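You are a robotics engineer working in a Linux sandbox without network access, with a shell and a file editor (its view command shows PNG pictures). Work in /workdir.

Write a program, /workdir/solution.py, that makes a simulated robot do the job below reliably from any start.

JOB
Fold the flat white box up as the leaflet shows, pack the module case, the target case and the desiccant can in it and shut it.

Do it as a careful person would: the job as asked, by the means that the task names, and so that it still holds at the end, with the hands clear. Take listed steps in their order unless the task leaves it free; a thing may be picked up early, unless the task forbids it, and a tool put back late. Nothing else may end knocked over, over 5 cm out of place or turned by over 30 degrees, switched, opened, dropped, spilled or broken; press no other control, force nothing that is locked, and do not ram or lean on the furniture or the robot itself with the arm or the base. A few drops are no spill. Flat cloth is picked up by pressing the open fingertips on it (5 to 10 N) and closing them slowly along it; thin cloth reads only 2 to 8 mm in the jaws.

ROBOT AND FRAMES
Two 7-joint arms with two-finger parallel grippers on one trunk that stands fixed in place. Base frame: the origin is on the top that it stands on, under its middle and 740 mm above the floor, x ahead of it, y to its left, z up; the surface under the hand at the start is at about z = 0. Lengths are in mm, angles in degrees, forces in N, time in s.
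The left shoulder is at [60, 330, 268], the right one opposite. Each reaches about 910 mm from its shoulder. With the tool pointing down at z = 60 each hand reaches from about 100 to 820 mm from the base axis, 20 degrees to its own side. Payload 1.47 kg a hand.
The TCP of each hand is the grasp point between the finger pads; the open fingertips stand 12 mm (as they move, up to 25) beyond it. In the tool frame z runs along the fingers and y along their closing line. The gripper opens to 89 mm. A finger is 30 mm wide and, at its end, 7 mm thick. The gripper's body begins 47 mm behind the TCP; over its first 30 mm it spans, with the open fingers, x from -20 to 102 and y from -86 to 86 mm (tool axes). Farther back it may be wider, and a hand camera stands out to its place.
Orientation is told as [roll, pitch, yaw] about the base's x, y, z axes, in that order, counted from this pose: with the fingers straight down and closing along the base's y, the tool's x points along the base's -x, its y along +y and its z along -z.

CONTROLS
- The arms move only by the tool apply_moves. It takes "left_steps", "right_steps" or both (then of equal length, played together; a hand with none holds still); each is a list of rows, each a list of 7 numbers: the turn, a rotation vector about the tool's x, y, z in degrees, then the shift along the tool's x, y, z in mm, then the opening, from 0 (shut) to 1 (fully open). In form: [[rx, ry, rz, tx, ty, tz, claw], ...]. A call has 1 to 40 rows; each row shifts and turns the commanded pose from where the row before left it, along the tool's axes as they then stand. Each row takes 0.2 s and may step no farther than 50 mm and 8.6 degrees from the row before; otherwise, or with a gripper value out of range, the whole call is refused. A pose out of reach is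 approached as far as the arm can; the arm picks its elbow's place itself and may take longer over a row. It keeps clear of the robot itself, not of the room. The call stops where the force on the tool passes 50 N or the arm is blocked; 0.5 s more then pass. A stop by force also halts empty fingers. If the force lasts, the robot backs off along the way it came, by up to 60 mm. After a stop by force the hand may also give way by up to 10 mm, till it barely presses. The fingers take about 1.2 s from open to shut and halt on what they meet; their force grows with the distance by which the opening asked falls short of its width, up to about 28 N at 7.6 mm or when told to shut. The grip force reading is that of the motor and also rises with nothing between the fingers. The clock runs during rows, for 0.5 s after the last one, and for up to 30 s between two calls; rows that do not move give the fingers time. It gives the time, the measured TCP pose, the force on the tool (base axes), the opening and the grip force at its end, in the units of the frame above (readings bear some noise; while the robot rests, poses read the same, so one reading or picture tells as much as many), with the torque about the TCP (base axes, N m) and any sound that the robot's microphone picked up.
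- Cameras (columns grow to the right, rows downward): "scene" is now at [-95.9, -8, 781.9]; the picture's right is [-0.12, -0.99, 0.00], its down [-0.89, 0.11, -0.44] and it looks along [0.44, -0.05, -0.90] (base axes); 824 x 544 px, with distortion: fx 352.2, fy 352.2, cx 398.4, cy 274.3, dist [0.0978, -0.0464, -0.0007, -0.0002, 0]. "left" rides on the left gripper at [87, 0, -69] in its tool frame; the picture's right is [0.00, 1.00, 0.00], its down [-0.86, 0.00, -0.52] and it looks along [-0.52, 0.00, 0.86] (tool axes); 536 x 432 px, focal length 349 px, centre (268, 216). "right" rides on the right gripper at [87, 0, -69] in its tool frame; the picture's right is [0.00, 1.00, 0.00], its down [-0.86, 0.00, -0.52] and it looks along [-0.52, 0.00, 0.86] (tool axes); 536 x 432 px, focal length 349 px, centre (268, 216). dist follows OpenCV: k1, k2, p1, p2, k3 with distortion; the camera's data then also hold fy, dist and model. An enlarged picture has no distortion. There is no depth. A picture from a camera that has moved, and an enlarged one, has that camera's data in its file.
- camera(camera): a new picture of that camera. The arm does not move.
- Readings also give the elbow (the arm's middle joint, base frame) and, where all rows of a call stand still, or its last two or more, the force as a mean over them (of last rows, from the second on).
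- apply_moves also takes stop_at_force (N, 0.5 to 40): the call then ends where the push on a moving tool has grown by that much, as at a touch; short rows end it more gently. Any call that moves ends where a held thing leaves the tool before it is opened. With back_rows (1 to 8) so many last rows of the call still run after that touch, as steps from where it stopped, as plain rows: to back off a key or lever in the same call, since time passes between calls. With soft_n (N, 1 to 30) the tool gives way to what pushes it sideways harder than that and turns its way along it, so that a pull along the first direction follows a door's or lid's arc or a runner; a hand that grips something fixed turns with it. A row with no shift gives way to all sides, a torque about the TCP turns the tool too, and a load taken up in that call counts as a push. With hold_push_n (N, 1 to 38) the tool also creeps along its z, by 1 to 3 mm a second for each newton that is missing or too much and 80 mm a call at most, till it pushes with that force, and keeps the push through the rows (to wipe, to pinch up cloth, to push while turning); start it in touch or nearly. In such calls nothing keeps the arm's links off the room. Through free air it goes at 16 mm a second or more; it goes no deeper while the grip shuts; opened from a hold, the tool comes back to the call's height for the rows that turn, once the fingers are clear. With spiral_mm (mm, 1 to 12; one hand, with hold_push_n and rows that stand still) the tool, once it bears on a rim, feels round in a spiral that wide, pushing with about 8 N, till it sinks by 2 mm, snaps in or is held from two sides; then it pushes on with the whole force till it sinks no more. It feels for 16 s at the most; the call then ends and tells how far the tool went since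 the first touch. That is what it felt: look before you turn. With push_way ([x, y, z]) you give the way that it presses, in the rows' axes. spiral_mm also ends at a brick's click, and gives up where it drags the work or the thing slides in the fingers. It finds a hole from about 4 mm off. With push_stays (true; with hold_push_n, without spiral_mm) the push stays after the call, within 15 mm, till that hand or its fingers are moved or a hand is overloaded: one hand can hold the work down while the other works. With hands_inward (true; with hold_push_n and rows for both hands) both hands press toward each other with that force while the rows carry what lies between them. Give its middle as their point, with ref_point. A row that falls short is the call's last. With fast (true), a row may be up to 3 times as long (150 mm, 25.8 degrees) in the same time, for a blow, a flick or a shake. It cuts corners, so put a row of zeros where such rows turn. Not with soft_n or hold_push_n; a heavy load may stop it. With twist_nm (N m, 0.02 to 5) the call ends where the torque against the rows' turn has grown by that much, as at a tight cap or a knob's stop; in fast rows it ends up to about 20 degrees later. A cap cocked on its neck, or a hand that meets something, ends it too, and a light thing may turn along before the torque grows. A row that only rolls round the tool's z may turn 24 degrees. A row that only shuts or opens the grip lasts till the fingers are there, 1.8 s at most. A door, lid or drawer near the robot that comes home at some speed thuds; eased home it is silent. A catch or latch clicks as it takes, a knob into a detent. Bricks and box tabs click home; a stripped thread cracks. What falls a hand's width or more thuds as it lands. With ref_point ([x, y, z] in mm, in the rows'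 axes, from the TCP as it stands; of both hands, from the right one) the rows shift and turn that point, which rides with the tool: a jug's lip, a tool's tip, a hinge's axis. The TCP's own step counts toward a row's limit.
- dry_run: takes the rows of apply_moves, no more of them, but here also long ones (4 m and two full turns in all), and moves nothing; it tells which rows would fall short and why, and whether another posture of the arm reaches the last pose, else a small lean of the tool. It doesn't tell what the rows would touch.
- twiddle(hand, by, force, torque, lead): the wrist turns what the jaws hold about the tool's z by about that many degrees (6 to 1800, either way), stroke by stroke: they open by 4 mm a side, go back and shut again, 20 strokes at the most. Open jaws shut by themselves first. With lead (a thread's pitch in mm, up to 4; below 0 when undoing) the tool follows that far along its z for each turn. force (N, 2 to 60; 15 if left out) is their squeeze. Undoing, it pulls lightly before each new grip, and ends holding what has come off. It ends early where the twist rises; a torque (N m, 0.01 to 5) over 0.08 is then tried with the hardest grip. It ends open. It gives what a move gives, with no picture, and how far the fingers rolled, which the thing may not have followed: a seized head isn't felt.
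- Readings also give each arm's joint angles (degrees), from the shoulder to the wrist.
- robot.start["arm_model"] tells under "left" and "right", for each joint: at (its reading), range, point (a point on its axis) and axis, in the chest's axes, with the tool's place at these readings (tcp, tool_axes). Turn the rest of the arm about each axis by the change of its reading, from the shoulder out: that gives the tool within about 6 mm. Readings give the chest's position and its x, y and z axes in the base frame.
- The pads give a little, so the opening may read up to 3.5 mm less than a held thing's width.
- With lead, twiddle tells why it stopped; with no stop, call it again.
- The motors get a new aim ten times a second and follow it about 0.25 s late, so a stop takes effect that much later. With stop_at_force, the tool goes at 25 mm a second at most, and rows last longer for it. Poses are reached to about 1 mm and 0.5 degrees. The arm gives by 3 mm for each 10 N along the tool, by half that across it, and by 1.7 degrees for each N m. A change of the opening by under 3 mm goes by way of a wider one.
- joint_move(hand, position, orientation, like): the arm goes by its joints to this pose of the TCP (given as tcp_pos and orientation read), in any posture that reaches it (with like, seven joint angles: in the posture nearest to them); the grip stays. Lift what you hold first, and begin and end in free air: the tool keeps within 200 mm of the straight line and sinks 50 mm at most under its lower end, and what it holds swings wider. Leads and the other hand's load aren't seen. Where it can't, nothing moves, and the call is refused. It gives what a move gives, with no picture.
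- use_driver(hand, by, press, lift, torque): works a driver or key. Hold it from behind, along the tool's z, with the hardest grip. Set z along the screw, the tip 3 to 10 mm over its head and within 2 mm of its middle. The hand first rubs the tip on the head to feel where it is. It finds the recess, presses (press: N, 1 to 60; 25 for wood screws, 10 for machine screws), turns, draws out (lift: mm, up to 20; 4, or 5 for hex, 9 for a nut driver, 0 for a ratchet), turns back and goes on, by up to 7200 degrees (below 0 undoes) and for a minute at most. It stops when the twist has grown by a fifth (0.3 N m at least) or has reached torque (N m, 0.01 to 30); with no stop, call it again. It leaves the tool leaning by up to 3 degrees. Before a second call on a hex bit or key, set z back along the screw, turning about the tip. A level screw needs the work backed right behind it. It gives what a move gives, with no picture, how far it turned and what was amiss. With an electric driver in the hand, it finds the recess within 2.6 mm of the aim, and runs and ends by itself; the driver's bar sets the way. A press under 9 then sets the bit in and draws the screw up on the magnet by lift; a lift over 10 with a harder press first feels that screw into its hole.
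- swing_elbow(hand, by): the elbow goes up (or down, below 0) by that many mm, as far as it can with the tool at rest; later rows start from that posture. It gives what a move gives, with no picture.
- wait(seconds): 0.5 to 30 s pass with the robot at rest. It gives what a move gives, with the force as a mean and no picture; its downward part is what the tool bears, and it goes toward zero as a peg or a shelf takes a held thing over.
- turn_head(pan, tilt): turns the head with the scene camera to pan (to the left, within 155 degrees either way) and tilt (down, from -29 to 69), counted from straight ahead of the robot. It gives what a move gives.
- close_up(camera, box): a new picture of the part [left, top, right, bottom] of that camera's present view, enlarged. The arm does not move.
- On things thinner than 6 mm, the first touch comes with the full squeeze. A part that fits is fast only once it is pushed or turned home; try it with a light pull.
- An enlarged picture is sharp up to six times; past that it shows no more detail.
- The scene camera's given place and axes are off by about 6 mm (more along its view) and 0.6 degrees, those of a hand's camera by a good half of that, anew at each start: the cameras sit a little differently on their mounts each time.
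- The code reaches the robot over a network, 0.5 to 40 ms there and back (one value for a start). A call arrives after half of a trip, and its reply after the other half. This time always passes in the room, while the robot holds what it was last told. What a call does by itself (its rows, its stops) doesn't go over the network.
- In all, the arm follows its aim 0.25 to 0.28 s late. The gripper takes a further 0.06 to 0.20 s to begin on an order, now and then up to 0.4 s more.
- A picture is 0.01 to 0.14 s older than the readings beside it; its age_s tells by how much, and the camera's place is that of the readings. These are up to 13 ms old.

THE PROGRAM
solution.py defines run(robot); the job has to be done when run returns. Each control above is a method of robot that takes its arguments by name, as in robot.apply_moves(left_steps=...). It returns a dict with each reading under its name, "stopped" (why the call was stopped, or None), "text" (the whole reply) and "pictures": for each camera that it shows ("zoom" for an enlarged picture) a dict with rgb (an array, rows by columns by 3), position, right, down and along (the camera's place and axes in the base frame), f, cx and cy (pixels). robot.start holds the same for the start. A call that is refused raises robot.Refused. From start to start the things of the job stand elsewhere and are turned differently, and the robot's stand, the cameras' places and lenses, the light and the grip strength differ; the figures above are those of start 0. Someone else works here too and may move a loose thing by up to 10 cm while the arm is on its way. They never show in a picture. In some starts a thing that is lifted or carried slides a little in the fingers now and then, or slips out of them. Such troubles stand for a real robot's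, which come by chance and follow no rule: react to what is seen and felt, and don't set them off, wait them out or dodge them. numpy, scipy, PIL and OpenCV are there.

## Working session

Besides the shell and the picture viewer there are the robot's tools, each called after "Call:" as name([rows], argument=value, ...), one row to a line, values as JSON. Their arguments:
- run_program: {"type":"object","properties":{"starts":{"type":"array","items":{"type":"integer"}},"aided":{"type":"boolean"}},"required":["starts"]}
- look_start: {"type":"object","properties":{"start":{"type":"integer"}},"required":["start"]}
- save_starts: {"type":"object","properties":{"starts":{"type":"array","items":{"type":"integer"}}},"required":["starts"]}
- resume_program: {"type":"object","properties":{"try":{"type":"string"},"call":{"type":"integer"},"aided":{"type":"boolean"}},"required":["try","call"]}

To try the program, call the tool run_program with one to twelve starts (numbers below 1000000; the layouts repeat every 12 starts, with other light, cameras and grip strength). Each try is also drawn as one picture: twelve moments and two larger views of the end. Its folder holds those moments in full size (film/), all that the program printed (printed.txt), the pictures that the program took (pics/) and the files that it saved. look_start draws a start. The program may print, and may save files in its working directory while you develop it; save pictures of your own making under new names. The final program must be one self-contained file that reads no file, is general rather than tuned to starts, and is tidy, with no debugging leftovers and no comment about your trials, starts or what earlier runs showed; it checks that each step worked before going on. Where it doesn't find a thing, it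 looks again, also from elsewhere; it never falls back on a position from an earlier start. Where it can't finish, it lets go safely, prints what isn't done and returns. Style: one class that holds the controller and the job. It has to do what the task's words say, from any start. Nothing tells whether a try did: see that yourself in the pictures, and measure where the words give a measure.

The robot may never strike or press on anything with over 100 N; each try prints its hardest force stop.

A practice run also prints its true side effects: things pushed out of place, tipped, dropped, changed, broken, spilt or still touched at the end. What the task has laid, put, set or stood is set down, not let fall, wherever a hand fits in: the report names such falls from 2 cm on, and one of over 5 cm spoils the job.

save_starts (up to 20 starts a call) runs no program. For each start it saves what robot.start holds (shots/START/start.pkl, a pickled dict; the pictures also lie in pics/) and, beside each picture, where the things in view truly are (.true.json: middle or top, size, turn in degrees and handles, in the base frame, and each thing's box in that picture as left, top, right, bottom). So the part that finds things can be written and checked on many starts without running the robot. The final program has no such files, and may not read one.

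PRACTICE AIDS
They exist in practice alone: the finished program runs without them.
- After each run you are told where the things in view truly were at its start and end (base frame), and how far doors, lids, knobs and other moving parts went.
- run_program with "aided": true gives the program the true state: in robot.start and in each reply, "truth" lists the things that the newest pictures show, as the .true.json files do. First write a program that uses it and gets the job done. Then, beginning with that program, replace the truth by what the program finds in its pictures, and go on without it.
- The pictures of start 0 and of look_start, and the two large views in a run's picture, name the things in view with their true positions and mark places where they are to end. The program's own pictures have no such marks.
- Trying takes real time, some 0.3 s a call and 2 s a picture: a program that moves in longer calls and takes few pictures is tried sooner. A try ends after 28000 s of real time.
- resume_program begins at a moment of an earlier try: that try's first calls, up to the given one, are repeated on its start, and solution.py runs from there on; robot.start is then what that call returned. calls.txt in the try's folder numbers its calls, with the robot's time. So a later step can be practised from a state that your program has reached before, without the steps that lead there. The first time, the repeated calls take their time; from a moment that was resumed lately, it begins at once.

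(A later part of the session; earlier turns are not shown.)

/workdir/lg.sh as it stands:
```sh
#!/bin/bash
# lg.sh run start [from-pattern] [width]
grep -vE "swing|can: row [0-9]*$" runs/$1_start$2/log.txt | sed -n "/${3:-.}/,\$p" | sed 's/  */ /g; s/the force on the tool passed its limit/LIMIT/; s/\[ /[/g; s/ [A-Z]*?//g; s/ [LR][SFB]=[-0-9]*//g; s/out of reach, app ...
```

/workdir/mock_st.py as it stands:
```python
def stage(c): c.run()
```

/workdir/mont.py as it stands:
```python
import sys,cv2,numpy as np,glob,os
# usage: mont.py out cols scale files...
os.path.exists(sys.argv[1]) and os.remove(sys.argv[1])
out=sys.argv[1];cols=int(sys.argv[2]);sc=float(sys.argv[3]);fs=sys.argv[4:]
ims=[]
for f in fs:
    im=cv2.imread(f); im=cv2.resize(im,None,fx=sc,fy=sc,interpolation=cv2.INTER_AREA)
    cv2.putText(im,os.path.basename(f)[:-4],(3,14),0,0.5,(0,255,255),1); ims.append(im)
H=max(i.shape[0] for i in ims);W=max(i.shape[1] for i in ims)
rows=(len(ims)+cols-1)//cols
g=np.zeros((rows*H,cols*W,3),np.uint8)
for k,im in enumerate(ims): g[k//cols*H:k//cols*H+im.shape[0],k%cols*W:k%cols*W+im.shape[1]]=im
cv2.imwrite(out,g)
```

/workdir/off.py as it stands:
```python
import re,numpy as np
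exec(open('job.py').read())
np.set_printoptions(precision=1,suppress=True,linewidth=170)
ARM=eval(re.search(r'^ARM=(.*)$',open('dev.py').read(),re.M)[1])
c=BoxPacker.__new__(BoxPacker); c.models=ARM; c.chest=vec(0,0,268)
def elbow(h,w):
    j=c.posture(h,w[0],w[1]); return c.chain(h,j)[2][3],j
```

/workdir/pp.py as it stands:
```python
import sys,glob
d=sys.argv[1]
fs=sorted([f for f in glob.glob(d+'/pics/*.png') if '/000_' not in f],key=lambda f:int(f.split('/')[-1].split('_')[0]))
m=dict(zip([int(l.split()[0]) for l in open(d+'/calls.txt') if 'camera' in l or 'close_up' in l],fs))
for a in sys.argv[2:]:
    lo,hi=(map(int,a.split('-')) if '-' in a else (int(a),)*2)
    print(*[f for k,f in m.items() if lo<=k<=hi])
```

View /workdir/m.png

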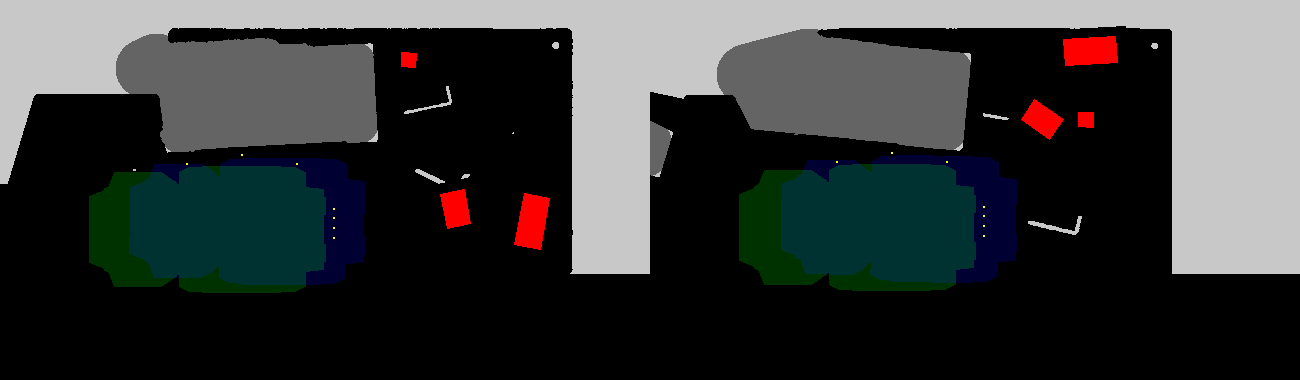

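```bash
cd /workdir && ./lg.sh 065 55 "STEP pack" 220 | sed 's/| .*FL=[0-9]*/|/' | head -50; cat mock.py | head -120
```

```text
[551 904s] STEP pack () | [257, -64, 2] 1.0 0
[557 909s] pinched the front wall r at[0.3 -79.6 24.8] F[-0.6 0.8 -0.1] w9.5 | [257, -66, 2] 1.0 0
[558 911s] slid r at[0.4 -77.8 24.8] F[0.1 -0.2 -0.2] w9.5 | [256, 0, 2] 0.0 0
[564 917s] located [256.2 -0.2 0.3] 0.83 | [256, 0, 2] 0.0 0
[564 917s] desiccant can at [74.8 -222.2] 90 | [256, 0, 2] 0.0 0
[564 917s] approach module case [396.4 -434.2 73.5] [25. 180. 0.] | [256, 0, 2] 0.0 0
[564 917s] approach module case [396.4 -434.2 73.5] [25. 180. 0.] | [256, 0, 2] 0.0 0
[574 932s] pinched the module case r at[138.3 -433.1 5.4] F[-0.7 0.2 0.2] w51.9 | [256, 0, 2] 0.0 0
[592 950s] ends [38 40 41 47 48 49 50 51] | [256, 0, 2] 0.0 0
[597 958s] set r at[-35.6 3.8 8.7] F[0. 1. 0.1] w51.9 | [256, 0, 2] 0.0 0
[605 966s] located [255.9 -0.3 0.3] 0.75 | [256, 0, 2] 0.0 0
[605 966s] module case at [-37.2 3.1] 91 | [256, 0, 2] 0.0 0
[605 966s] desiccant can at [74.7 -222.3] 80 | [256, 0, 2] 0.0 0
[605 966s] approach target case [288.1 -375.7 166.3] [24. 0. 10.] | [256, 0, 2] 0.0 0
[605 966s] approach target case [288.1 -375.7 166.3] [24. 0. 10.] | [256, 0, 2] 0.0 0
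[613 979s] pinched the target case r at[29.9 -373.5 7.7] F[1.2 0.5 -0.1] w47.8 | [256, 0, 2] 0.0 0
[623 990s] TROUBLE the box has shifted l at[66. 330.6 167.8] F[-0.9 -0.1 0. ] w88.7 r at[35.2 -20.5 63.4] F[-0.4 0.3 -0.6] w47.8 | [255, 25, 2] 2.0 0
[628 997s] set r at[30.6 -377.4 19. ] F[0.5 -0.1 -0.4] w47.8 | [255, 25, 2] 2.0 0
[643 1015s] located [255. 25. 2.1] 0.78 | [255, 25, 2] 2.0 0
[650 1022s] pinched the front wall r at[-2.7 -80.3 22.3] F[0.1 -0.1 0.6] w9.6 | [255, 23, 2] 2.0 0
[651 1023s] slid r at[-0.4 -80.4 22.8] F[0. -1.4 0.2] w9.6 | [257, -2, 2] 0.0 0
[657 1029s] located [256.9 -2.6 0.2] 0.81 | [257, -2, 2] 0.0 0
[657 1029s] module case at [-36.4 1.3] 90 | [257, -2, 2] 0.0 0
[657 1029s] approach target case [288.1 -375.5 166.2] [24. 0. 10.] | [257, -2, 2] 0.0 0
[657 1029s] approach target case [288.1 -375.5 166.2] [24. 0. 10.] | [257, -2, 2] 0.0 0
[666 1043s] pinched the target case r at[31.2 -375.5 6.8] F[-0.5 -0.1 -0.2] w47.8 | [257, -2, 2] 0.0 0
[678 1054s] ends [17 31 32 33 34] | [257, -2, 2] 0.0 0
[683 1062s] set r at[35.1 -20. 10. ] F[0.9 -0.2 -0.3] w47.8 | [257, -2, 2] 0.0 0
[691 1070s] located [257.3 -2.4 0.3] 0.81 | [257, -2, 2] 0.0 0
[691 1070s] module case at [-37. 1.3] 90 | [257, -2, 2] 0.0 0
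[691 1070s] target case at [34.1 -20.7] 90 | [257, -2, 2] 0.0 0
[691 1070s] approach desiccant can [331.8 -222.1 79.9] [25. 345. 0.] | [257, -2, 2] 0.0 0
[691 1070s] approach desiccant can [331.8 -222.1 79.9] [25. 345. 0.] | [257, -2, 2] 0.0 0
[744 1130s] TROUBLE the desiccant can was not found l at[95.1 371.6 315.8] F[0.1 0.3 -0.6] w0.3 r at[115.4 151.1 327.1] F[0.4 0.3 -0.4] w87.2 | [257, -2, 2] 0.0 0
[757 1151s] located [257.9 -2.6 0.3] 0.69 | [257, -2, 2] 0.0 0
[760 1153s] located [257.2 -2.4 0.3] 0.83 | [257, -2, 2] 0.0 0
[760 1153s] module case at [-36.5 1.3] 89 | [257, -2, 2] 0.0 0
[760 1153s] target case at [33.7 -20.7] 90 | [257, -2, 2] 0.0 0
[760 1153s] approach desiccant can [331.8 -222.1 79.9] [25. 345. 0.] | [257, -2, 2] 0.0 0
[760 1153s] approach desiccant can [331.8 -222.1 79.9] [25. 345. 0.] | [257, -2, 2] 0.0 0
[813 1216s] TROUBLE the desiccant can was not found l at[93.8 371.7 316.3] F[0.1 -0.1 0.4] w0.0 r at[115.1 152.2 327.4] F[-0.2 -0.1 -0.2] w88.7 | [257, -2, 2] 0.0 0
END 822
from off import *
from see0 import truth
import pickle,sys,inspect
def jac(c,h,q):
    tcp,now,P,H=c.chain(h,q); return tcp,now,P,np.vstack([np.cross(H,tcp-P).T,300*H.T])
def ik(c,h,q,place,axes):
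    q=q.copy()
    for _ in range(6):
        tcp,now,P,J=jac(c,h,q); e=np.r_[place-tcp,300*Rotation.from_matrix(axes@now.T).as_rotvec()]
        d=np.degrees(J.T@np.linalg.solve(J@J.T+25*np.eye(6),e)); q+=d
        if abs(d).max()<1.5: break
    return q
class Fake:
    def swing_elbow(s,hand,by):
        h=hand; q=s.q[h]; z0=z=s.c.chain(h,q)[2][3][2]; s.swings+=1; s.t+=2
        for _ in range(60):
            if z>=z0+by: break
            n=np.linalg.svd(jac(s.c,h,q)[3])[2][-1]
            z2,k=max((s.c.chain(h,q+k*n)[2][3][2],k) for k in(3,-3))
            if z2<z+.03: break
            q=ik(s.c,h,q+k*n,*s.p[h]); z=s.c.chain(h,q)[2][3][2]
        s.q[h]=q; return s.rep()
    class Refused(Exception): pass
    def __init__(s):
        s.p={'left':(vec(387,61,341),tool(0)),'right':(vec(467,-461,327),tool(0))}; s.w={h:89 for h in HANDS}; s.q={h:vec(*ARM[h]['at']) for h in HANDS}; s.swings=0; s.J3={h:[] for h in HANDS}; s.start=s.rep(); s.start.update({'arm_model':ARM,'chest position':[0,0,268]}); s.worst={}; s.t=0; s.n=0; s.B={}; s.held={}
    def rep(s):
        r=dict(stopped=None,text='heard: click')
        for h in HANDS: r.update({h+'_tcp_pos':list(s.p[h][0]),h+'_orientation':Rotation.from_matrix(s.p[h][1]@DOWN).as_euler('xyz',degrees=True),h+'_width':s.w[h],h+'_force':[0,0,30],h+'_joint angles':list(s.q[h])})
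        return r
    def apply_moves(s,left_steps=None,right_steps=None,**k):
        S={h:r for h,r in zip(HANDS,(left_steps,right_steps)) if r}; s.n+=1; s.t+=.5
        where='/'.join([f.function for f in inspect.stack(0)[1:] if f.function not in('call','move','move_both','travel','<module>','attempt','<lambda>','run')][:2][::-1])
        for i in range(len(next(iter(S.values())))):
            s.t+=.2
            for h in S:
                r=vec(*S[h][i]); p,A=s.p[h]; assert np.linalg.norm(r[:3])<8.6 and np.linalg.norm(r[3:6])<50
                s.p[h]=(p+A@r[3:6],A@Rotation.from_rotvec(r[:3],degrees=True).as_matrix()); s.w[h]=r[6]*89 if r[6]>0 or not s.held.get(h) else s.w[h]; s.held[h]=s.held.get(h) and r[6]==0
                q=ik(s.c,h,s.q[h],*s.p[h]); v=abs(q-s.q[h])[:6].max(); s.q[h]=q; s.J3[h].append(q[2])
                if s.p[h][0][2]<70 and 7-v<min(0,s.worst.get((where,h[0],'speed'),(0,))[0]): s.worst[where,h[0],'speed']=(round(7-v),s.p[h][0].round())
            if s.c.leaflet is None: continue
            for h in HANDS:
                if h in s.B and np.abs(s.B[h][0]-s.p[h][0]).max()+200*np.abs(s.B[h][1]-s.p[h][1]).max()<12: continue
                p,A=s.p[h]; w=(p,A,0); s.c.posture=lambda *a:s.q[h]; e,b=s.c.body(h,w); del s.c.posture; q=s.q[h]; s.B[h]=(p,A,b); wr=p-WRIST*A[:,2]-s.c.shoulder(h); W=s.w[h]/2
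                pts=p+np.array([(102,0,-62),(-55,0,-100)]+[(x,y*q,z) for q in(1,-1) for x,y,z in((15,W+6,24),(-15,W+6,24),(0,W+13,16),(0,W+42,-50))])@A.T
                m=dict(elbow=420-e[1],J4=174-q[3],J3=55-abs(q[2]),mast=cdist(b,MAST).min()-80,stop=170-abs(q[6]),leaf=min(s.c.leaflet[cells(pts[:,:2])]+8+.5*pts[:,2]))
                if len(s.B)==2: m['arms']=cdist(s.B['left'][2],s.B['right'][2]).min()-120
                for u,v in m.items():
                    key=(where,h[0],u)
                    if v<min(0,s.worst.get(key,(0,))[0]): s.worst[key]=(round(v),p.round())
        return s.rep()
    def wait(s,seconds): s.t+=seconds; return s.rep()
    def joint_move(s,hand,position,orientation,like): s.q[hand]=vec(*like); s.p[hand]=(vec(*position),turn('xyz',orientation)@DOWN); return s.rep()
class M(BoxPacker):
    def note(s,*a): pass
    def snapshot(s,h): return None
    def survey(s):
        for h,p,A in (("left", ASIDE, tool(PARK["left"][1])), ("right", (400, -380, 340), tool(180))): s.jump(h,vec(*p),A)
        for p in SURVEY[4::-1]: s.look_from(*p)
        V=[]
        for p in pickle.load(open(f'runs/051_start{s.k}/P.pkl','rb')):
            s.call=lambda *a,**k:{'pictures':{p['hand']:p}}; V.append(BoxPacker.snapshot(s,p['hand']))
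        del s.call
        s.box,_=BoxPacker.fit_box(s,V[4:],truth(s.k)[0],True); s.things={n:s.spot_in(V[1:5],n) for n in THINGS}
        if s.k==3: s.things['desiccant can']=vec(185,-421,0)
        s.chart(V); s.calibrate('right',[])
    def search_box(s,v): return s.box,1
    def fit_box(s,v,p,calibrate=False): return s.box,1
    def check_in_place(s): pass
    def expect(s,*a): pass
    def spot(s,v,n,*a): return BoxPacker.spot(s,v,n) if v else s.things[n].copy()
    def pinch(s,h,t,*a): s.grip(h,0); s.robot.w[h]=s.state[h+'_width']=t; s.robot.held[h]=True
    def attempt(s,f,*a): return f(*a)
    def feel(s,h,w,force=2,step=1): s.move(h,w,step=min(5,step)); return force==2
    def force(s,h): return vec(*5*unit(heading(s.aim[h][0][:2]-s.box[:2])),10)
    def ear_angle(s,*a): return 80
    def resistance(s,h,spot): return 19
    def press(s,h,*a): s.holder=h
    def shows_mat(s,*a): return True
    def off_centre(s,*a): return 0
    def meet_edge(s,h,spot,reach,push): s.move(h,spot(reach+5,0)); return reach-8,.4
exec(open('mock_st.py').read())
for k in map(int,sys.argv[1:]):
    r=Fake(); c=r.c=M(r); c.k=k; stage(c)
    print(k,'calls',r.n,'t',round(r.t),'swings',r.swings,[(h,round(min(v)),round(max(v))) for h,v in r.J3.items()])
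    for key,v in r.worst.items():
        if v[0]<-1: print('   ',*key,*v)
```

```bash
cd /workdir && python3 mont.py m.png 3 0.75 $(python3 pp.py runs/065_start55 606-623 643 692-708)
```

```text
(no output)
```

View /workdir/m.png

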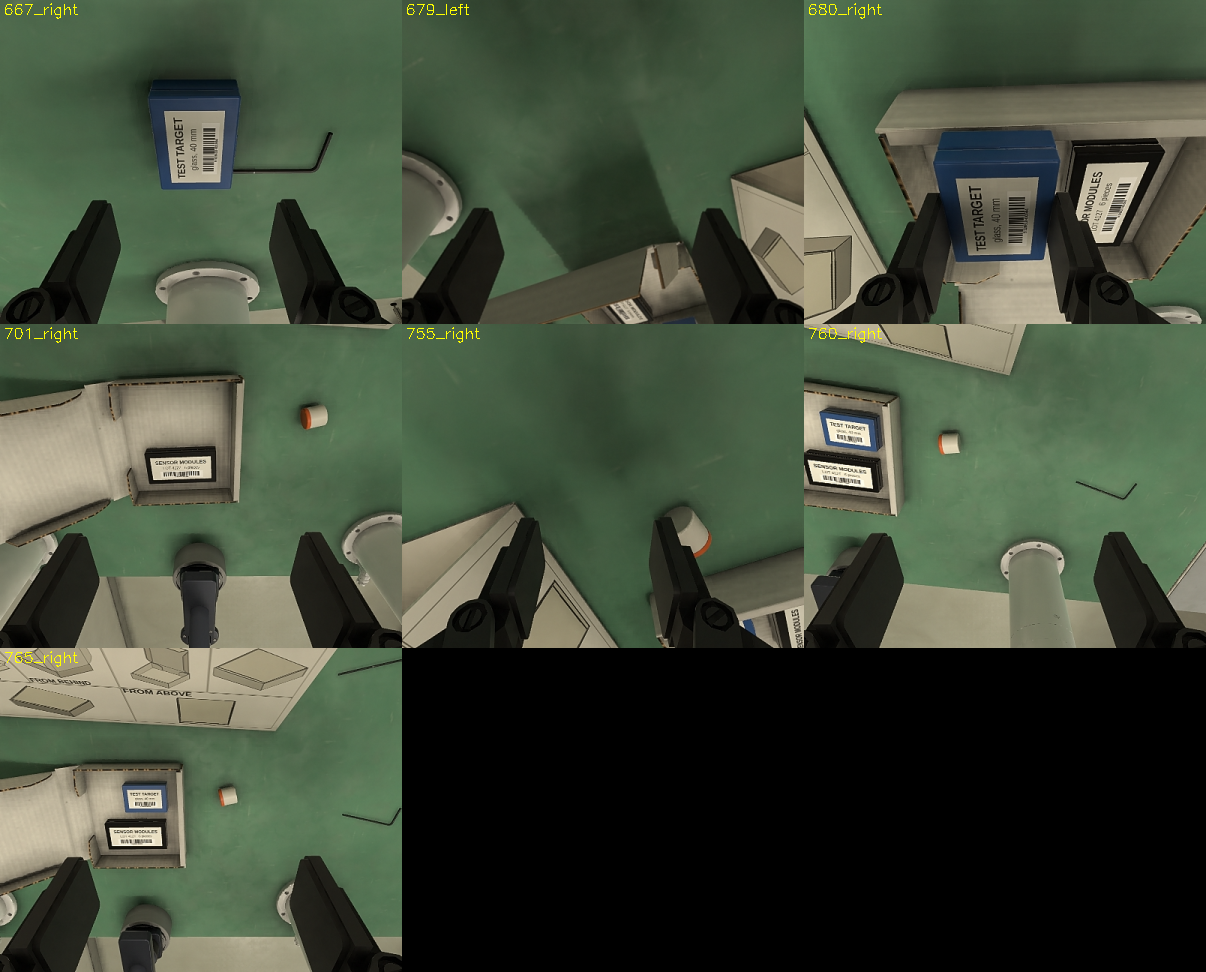

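```bash
cd /workdir && for s in 51 56 59; do echo == $s; ./lg.sh 065 $s "STEP pack" 260 | sed 's/| .*//; s/l at[^r]*r at/r at/' | grep -B2 -A9 "left the tool" | cut -c1-170 | head -14; done; grep -A12 "^\[663" runs/065_start49/log.txt | grep "<" | cut -c1-200; sed -n '664,674p' runs/065_start49/calls.txt | tr '\n' ';'
```

```text
== 51
[535 877s] approach module case [507.1 -381.2 93.8] [25. 180. 0.] 
[545 892s] pinched the module case r at[253.6 -379.1 6. ] F[-0.8 -0.5 -0.1] w52.2 
 <554> stopped in row 2 (right hand): the held thing left the tool; the commanded pose is now the measured one
[554 905s] TROUBLE the right hand was held up: stopped in row 2 (right hand): the held thing left the tool; t r at[35.6 -169.9 36.7] F[-0.4 0. -0.4] w0.1 
[564 916s] located [253.7 -3.1 0.1] 0.89 
[567 918s] located [253.8 -2.5 -0. ] 0.86 
[567 918s] module case at [39.3 -166.8] 92 
[567 918s] approach module case [293.1 -169.3 92.2] [25. 180. 0.] 
[567 918s] approach module case [293.1 -169.3 92.2] [25. 180. 0.] 
[575 931s] pinched the module case r at[41.5 -171.8 5.7] F[-0.3 -0.2 1.4] w52.2 
[590 947s] ends [43 44 46 49 50 51 52] 
[595 956s] set r at[-37.5 3.3 8.8] F[0.1 0.2 0.4] w52.2 
[604 966s] located [254. -2.8 0.1] 0.85 
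== 56
[609 971s] approach target case [432.9 -398.6 115. ] [25. 180. 0.] 
[618 986s] pinched the target case r at[177.8 -396.4 3.1] F[0.3 -0.2 -0.3] w48.1 
 <622> stopped in row 5 (right hand): the held thing left the tool; the commanded pose is now the measured one
[622 991s] TROUBLE the right hand was held up: stopped in row 5 (right hand): the held thing left the tool; t r at[102.4 -355.1 37.1] F[0.1 -1. 0.5] w0.0 
[636 1008s] located [254.7 -0.3 0.1] 0.98 
[639 1010s] located [254.8 -0.1 0.2] 0.97 
[639 1010s] module case at [-36.4 5.6] 90 
[639 1010s] approach target case [290.7 -170.4 90.1] [25. 180. 0.] 
[639 1010s] approach target case [290.7 -170.4 90.1] [25. 180. 0.] 
[648 1022s] approach target case [351.6 -371.5 101.4] [25. 180. 0.] 
[656 1034s] pinched the target case r at[95.8 -372.6 4.9] F[-0.1 -0.1 0.6] w47.9 
[671 1049s] ends [30 31 32 33 34] 
[676 1057s] set r at[36.8 -21.2 8.3] F[0.1 0.8 0.8] w47.9 
--
== 59
[612 961s] approach target case [216. -580. 149.4] [25. 180. 0.] 
[619 970s] pinched the target case r at[-38.2 -583. 4.2] F[-0.7 -0.1 0.3] w48.1 
 <626> stopped in row 2 (right hand): the held thing left the tool; the commanded pose is now the measured one
[626 979s] TROUBLE the right hand was held up: stopped in row 2 (right hand): the held thing left the tool; t r at[37.9 -168.7 37. ] F[0.5 0.4 0.2] w0.3 
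[636 990s] located [254.3 2.8 -0.1] 0.69 
[639 992s] located [255. 2.6 -0.3] 0.65 
[639 992s] module case at [-37. 7.4] 89 
[639 992s] target case at [50.7 -168.1] 85 
[639 992s] approach target case [304.8 -165.7 84.8] [25. 180. 0.] 
[639 992s] approach target case [304.8 -165.7 84.8] [25. 180. 0.] 
[646 1004s] pinched the target case r at[48.9 -169.4 4.7] F[-0.5 0.3 0.6] w48.2 
[660 1018s] ends [29 30 31 32] 
[665 1027s] set r at[35.1 -23.2 7.8] F[0.3 -0.3 0.3] w48.2 
664 1051.0 s apply_moves;665 1053.5 s apply_moves;666 1054.6 s apply_moves;667 1054.6 s camera;668 1055.6 s apply_moves;669 1057.3 s apply_moves;670 1059.3 s apply_moves;671 1061.0 s apply_moves;672 1061.9 s apply_moves;673 1062.0 s camera;674 1064.2 s apply_moves;
```

```bash
cd /workdir && for s in 50 53; do echo == $s; ./lg.sh 065 $s "STEP fold_wing (-1" 260 | sed '/STEP bend_flap/,$d' | sed 's/FW=.*IW=[0-9]*//; s/\[2[0-9][0-9], .*//' | cut -c1-190; done; for s in 49 51 52 54 55 56 57 58 59; do echo -n "$s: "; ./lg.sh 065 $s "STEP fold_wing" 200 | grep round | sed -n '4p;9p' | sed 's/.*at\[/[/; s/FW=.*LID=[-0-9]*//; s/\[2[0-9][0-9], .*//' | tr '\n' ' '; echo; done
```

```text
== 50
[473 782s] STEP fold_wing (-1,) |  BW=37 
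[477 786s] located [258.6 -68.3 0.1] 0.82 |  BW=37 RW=96 
[489 800s] pin 5 [11, 19, 24, 27, 22, 25] r at[-1.9 -11.1 2.7] F[-1.3 -1. 25.2] w0.0 |  BW=37 
[491 800s] pin 0 [25] r at[-1.9 -11.1 2.7] F[-1.3 -1. 25.2] w0.0 |  BW=37 
[495 810s] fetched l at[45.4 61.2 205.5] F[0. 0.7 0. ] w49.9 |  BW=84 RW=96 
[498 817s] pinched the wing l at[-106.2 85.8 159.2] F[0.6 1.1 0.1] w3.1 |  BW=85 
[499 822s] twist l at[-80.1 62.7 159.1] F[-5.8 1.2 3.5] w3.1 |  BW=87 LID=3 LW=100 
[503 831s] pin 0 [30] r at[-0.8 -10.6 2.5] F[-1.7 -2.3 29.5] w0.0 |  BW=38 
[508 842s] fetched l at[46.6 63.2 205.6] F[-0.1 0. -0.2] w50.1 |  BW=84 RW=96 
[511 850s] round l at[-93.6 94.8 159.3] F[0.4 0.1 0. ] w36.5 |  BW=84 LW=57 
[512 852s] round l at[-88.6 92.2 158.4] F[-3. -0.1 0.3] w23.7 |  BW=84 LID=6 LW=77 
[513 854s] round l at[-85.8 85.4 157.8] F[-8.5 0.7 1.5] w23.7 |  BW=86 LID=6 LW=112 
 <514> stopped in row 5 (left hand): the held thing left the tool; the commanded pose is now the measured one
[518 862s] pin 4 [5, 11, 20, 28, 27] r at[0.5 -10. 2.7] F[-1.3 -3.3 27.3] w0.0 |  BW=84 LID=6 LW=137 
[519 863s] round l at[-78.6 83.6 158.6] F[-0.7 0.1 -3.4] w18.7 |  BW=84 LID=6 LW=137 
[519 863s] TROUBLE the wing slipped past the finger l at[-78.6 83.6 158.6] F[-0.7 0.1 -3.4] w18.7 r at[0.5 -10. 2.8] F[-0.9 -4.5 26.4] w0.0 |  BW=84 LID=6 LW=137 
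 <521> stopped in row 3 (right hand): LIMIT at 50 N 
[533 882s] located [267.9 -62.9 -5. ] 0.77 |  BW=38 LID=8 LW=77 RW=96 
[540 889s] pinched the front wall r at[0.1 -79.5 28.2] F[0.8 -0.8 0.1] w9.7 |  BW=42 
[541 890s] slid r at[0.9 -78.4 27.9] F[0.2 0. 0.1] w9.7 |  BW=42 
[547 896s] located [255.6 -68.6 0.2] 0.69 |  BW=42 LID=8 LW=77 RW=96 
[559 910s] pin 5 [0, 7, 12, 21, 23, 29] r at[-0.9 -10. 2.4] F[-1.4 -3.6 28.9] w0.1 |  BW=42 
[561 910s] pin 0 [29] r at[-0.9 -10. 2.4] F[-1.4 -3.6 28.9] w0.1 |  BW=42 
[565 920s] fetched l at[46.3 62.6 206.7] F[0.1 0.8 0.4] w50.4 |  BW=78 
[568 929s] round l at[-94.2 93.3 159.9] F[-0.2 0. 0.1] w36.4 |  BW=79 LW=77 
[569 931s] round l at[-89. 91.3 159.7] F[-1.7 0.1 0.1] w23.6 |  BW=79 LID=13 LW=80 
[570 933s] round l at[-82.4 84.6 160.2] F[1.3 2.1 0.5] w15.6 |  BW=80 LID=12 LW=137 
[571 935s] round l at[-79.2 82.4 159.4] F[-5.3 0.8 0.3] w18.2 |  BW=79 LID=13 LW=140 
[572 936s] round l at[-75.9 83.5 159.7] F[-5.2 1.3 0. ] w10.5 |  BW=80 LID=12 LW=162 
[573 937s] pinched the doubled wing l at[-75.2 83.7 159.9] F[-5. 1.8 -0.5] w6.6 |  BW=81 LID=11 LW=172 
== 53
[431 708s] STEP fold_wing (-1,) |  BW=37 
[435 711s] located [257.9 -66.9 0.6] 0.78 |  BW=37 RW=103 
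[446 723s] pin 4 [2, 10, 19, 24, 27] r at[0.3 -11.8 2.6] F[-3. -3.1 27.4] w0.2 |  BW=37 
[448 723s] pin 0 [27] r at[0.3 -11.8 2.6] F[-3. -3.1 27.4] w0.2 |  BW=37 
[452 734s] fetched l at[45.3 61.8 207.9] F[1.1 0.9 -0.6] w49.5 |  BW=84 RW=103 
[455 741s] pinched the wing l at[-104.5 85.9 161.1] F[-0.6 0.7 0.8] w2.7 |  BW=85 
[456 746s] twist l at[-78.5 63.4 160.9] F[-3.2 0.4 0.2] w3.1 |  BW=86 LID=4 LW=100 
[462 756s] pin 2 [24, 24, 27] r at[1. -10.7 2.7] F[-0. -0.4 27.1] w0.2 |  BW=38 LW=57 
[467 769s] fetched l at[45.8 62.4 206.4] F[0. 0.5 1. ] w50.4 |  BW=84 RW=103 
[470 777s] round l at[-94.8 94.5 159.7] F[0. 0.4 0.1] w42.0 |  BW=84 LW=57 
[471 778s] round l at[-90. 92.2 158.5] F[-5.2 -0.9 -2.2] w22.3 |  BW=84 LID=6 LW=72 
[472 780s] round l at[-86.3 84.8 158.2] F[-8.8 1.3 0.5] w23.5 |  BW=86 LID=6 LW=108 
 <473> stopped in row 5 (left hand): the held thing left the tool; the commanded pose is now the measured one
[477 788s] pin 4 [5, 13, 26, 22, 26] r at[1.7 -10.3 2.6] F[-2.5 -3.7 25.9] w0.2 |  BW=83 LID=7 LW=139 
[478 788s] round l at[-78.8 83. 159.2] F[3.2 0.5 0.3] w18.7 |  BW=84 LID=7 LW=135 
[478 788s] TROUBLE the wing slipped past the finger l at[-78.8 83. 159.2] F[3.2 0.5 0.3] w18.7 r at[1.7 -10.3 2.6] F[-1.9 -3.5 25.6] w0.2 |  BW=84 LID=7 LW=135 
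 <480> stopped in row 3 (right hand): LIMIT at 50 N 
[492 807s] located [264.7 -65. -3.1] 0.81 |  BW=43 LID=7 LW=78 RW=103 
[495 809s] located [265.3 -64.7 -3.1] 0.81 |  BW=43 LID=7 LW=78 RW=103 
[506 821s] pin 4 [5, 12, 20, 24, 26] r at[1.3 -12.6 2.7] F[-0.2 -3.3 25.7] w0.1 |  BW=43 LID=7 
[508 821s] pin 0 [26] r at[1.3 -12.6 2.7] F[-0.2 -3.3 25.7] w0.1 |  BW=43 LID=7 
[512 833s] fetched l at[46.6 63.2 207.3] F[-0.5 1. -0.6] w50.3 |  BW=79 RW=103 
[515 842s] round l at[-95.8 94.6 161. ] F[-0.9 0.2 -0.2] w41.4 |  BW=79 LW=78 
[516 844s] round l at[-89.7 91.2 160.3] F[0.7 0.5 0. ] w23.4 |  BW=79 LID=12 LW=78 
[517 846s] round l at[-84.9 84.9 159.9] F[-3.9 1.2 -1. ] w21.9 |  BW=80 LID=13 LW=116 
[518 848s] round l at[-79.5 82.4 160.5] F[-5.1 -0.1 1.1] w17.4 |  BW=80 LID=12 LW=140 
[519 849s] round l at[-76. 83.5 160.5] F[-7.2 0. 1.9] w10.4 |  BW=79 LID=12 LW=161 
[520 854s] pinched the doubled wing l at[-74.6 83.9 160.4] F[-3.7 2. 0.9] w6.6 |  BW=80 LID=12 LW=172 
49: [82.6 82.6 160.1] F[7.8 0. -0.6] w17.3 |  RW=129  [-81.2 83.5 159.4] F[-7.6 1.6 -0.8] w17.1 |  LW=135  
51: [81.3 80.8 163.5] F[6. 2.1 0. ] w12.4 |  RW=146  [-82.9 81.1 159.4] F[-6.2 1.1 2.4] w17.7 |  LW=132  
52: [81.6 82.6 157.9] F[2.1 0.1 1. ] w17.1 |  RW=136  [-78.2 83.2 156.5] F[-7.8 -0. 1.4] w18.0 |  LW=136  
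54: [82.4 82.3 158.3] F[6.5 -0.2 1. ] w19.7 |  RW=127  [-78.1 81.8 160.2] F[-5.6 0.4 0. ] w18.7 |  LW=135  
55: [83.3 83.3 161.7] F[8.3 0.1 1.5] w16.9 |  RW=130  [-80.2 85.8 159.6] F[-6. 0.7 0.3] w18.0 |  LW=131  
56: [83.4 82.3 161. ] F[6.6 0.9 0.4] w18.1 |  RW=126  [-79.8 81.6 160.6] F[-7.3 0.6 1.2] w17.4 |  LW=137  
57: [82.6 84.1 159.8] F[7.6 -0.5 0.2] w17.8 |  RW=133  [-81.1 82.6 158.8] F[-6.5 1. 1.3] w19.0 |  LW=131  
58: [80.9 85.1 162.5] F[5.6 1.7 0.7] w10.0 |  RW=154  [-77.3 83.7 159.4] F[-5.7 0.4 -0.5] w18.1 |  LW=141  
59: [82.9 83.5 158.5] F[7.8 0.3 -1.6] w17.6 |  RW=128  [-81.8 82.8 159.9] F[-5.6 0.5 1.3] w17.7 |  LW=133  
```

```bash
cd /workdir && python3 mont.py m.png 2 1 $(python3 pp.py runs/065_start49 645 663); for s in 49 50 51 52 53 54 55 56 57 58 59; do echo -n "$s: "; ./lg.sh 065 $s "STEP fold_wing" 200 | grep -B1 "the doubled" | grep round | sed 's/.*F\[/[/; s/FW=.*LID=[-0-9]*//; s/\[2[0-9][0-9], .*//' | tr '\n' ' '; ./lg.sh 065 $s "STEP fold_wing" 200 | grep "the doubled" | sed 's/.* w\([0-9.]*\) .*[RL]W=\([0-9]*\).*/\1 \2/' | tr '\n' ' ' ; echo; done; grep -h -B3 "the doubled" runs/062_start41/log.txt runs/063_start5/log.txt | sed 's/  */ /g; s/LS=.*LID=/LID=/' | cut -c1-140
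```

```text
49: [7.8 0.4 -0.1] w11.4 |  RW=154  [-5.6 0.7 0.1] w10.4 |  LW=162  5.6 172 6.4 172 
50: [5.5 0.6 0.9] w9.1 |  RW=160  [-5.2 1.3 0. ] w10.5 |  LW=162  9.1 160 6.6 172 
51: [5.6 0.9 0.3] w11.5 |  RW=156  [-6.5 1.2 1. ] w11.6 |  LW=156  6.0 172 5.9 172 
52: [7.3 0.2 0.5] w12.2 |  RW=154  [-6.1 0.6 0.1] w12.1 |  LW=156  6.0 172 6.3 172 
53: [8.2 1.4 0.6] w11.6 |  RW=152  [-7.2 0. 1.9] w10.4 |  LW=161  5.5 172 6.6 172 
54: [7.8 0.6 -0.7] w11.9 |  RW=152  [-7.8 0.8 0.4] w11.3 |  LW=158  5.8 172 6.2 172 
55: [7.8 0.6 1.4] w11.5 |  RW=155  [-5.7 0. -0.2] w11.2 |  LW=155  6.1 172 5.6 172 
56: [6.2 -0.1 1.2] w11.7 |  RW=152  [-5.7 1. 0.6] w11.5 |  LW=159  5.4 172 6.3 172 
57: [5.9 -0. 0.4] w11.8 |  RW=157  [-6.5 0.5 1.1] w9.9 |  LW=160  6.0 172 6.1 172 
58: [6.2 1.4 -0.5] w11.7 |  RW=154  [-6.8 0.2 1. ] w10.6 |  LW=161  5.7 172 6.4 172 
59: [7.3 0.4 0. ] w10.1 |  RW=158  [-5.5 0.8 0.4] w10.1 |  LW=161  6.1 172 5.8 172 
[450 744s] round l at[ 87.8 86.1 161.4] F[ 8.1 1.3 -0.5] w22.7 | LS=89 RS=89 LF=90 LB=89 RB=89 FW=89 WT=85 IW=94 BW=85 RW=98 RF? LID? LW? [2
[451 746s] round l at[ 76.7 80.9 161.8] F[ 6.8 -0.2 -0.6] w22.7 | LS=89 RS=88 LF=90 LB=89 RB=89 FW=89 WT=85 IW=94 BW=84 RW=130 RF? LID? LW? 
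[452 747s] round l at[ 66.7 78.3 161.2] F[ 4.5 0.4 -0.4] w23.4 | LID=6 RW=137 RF? LB? LW? [255, -66, 1] 0.0 0
[454 750s] pinched the doubled wing l at[ 70.4 84.9 160.3] F[-2.2 1.2 -0.1] w6.2 | LID=6 RW=172 RF? LB? LW? [255, -66, 1] -1.0 0
```

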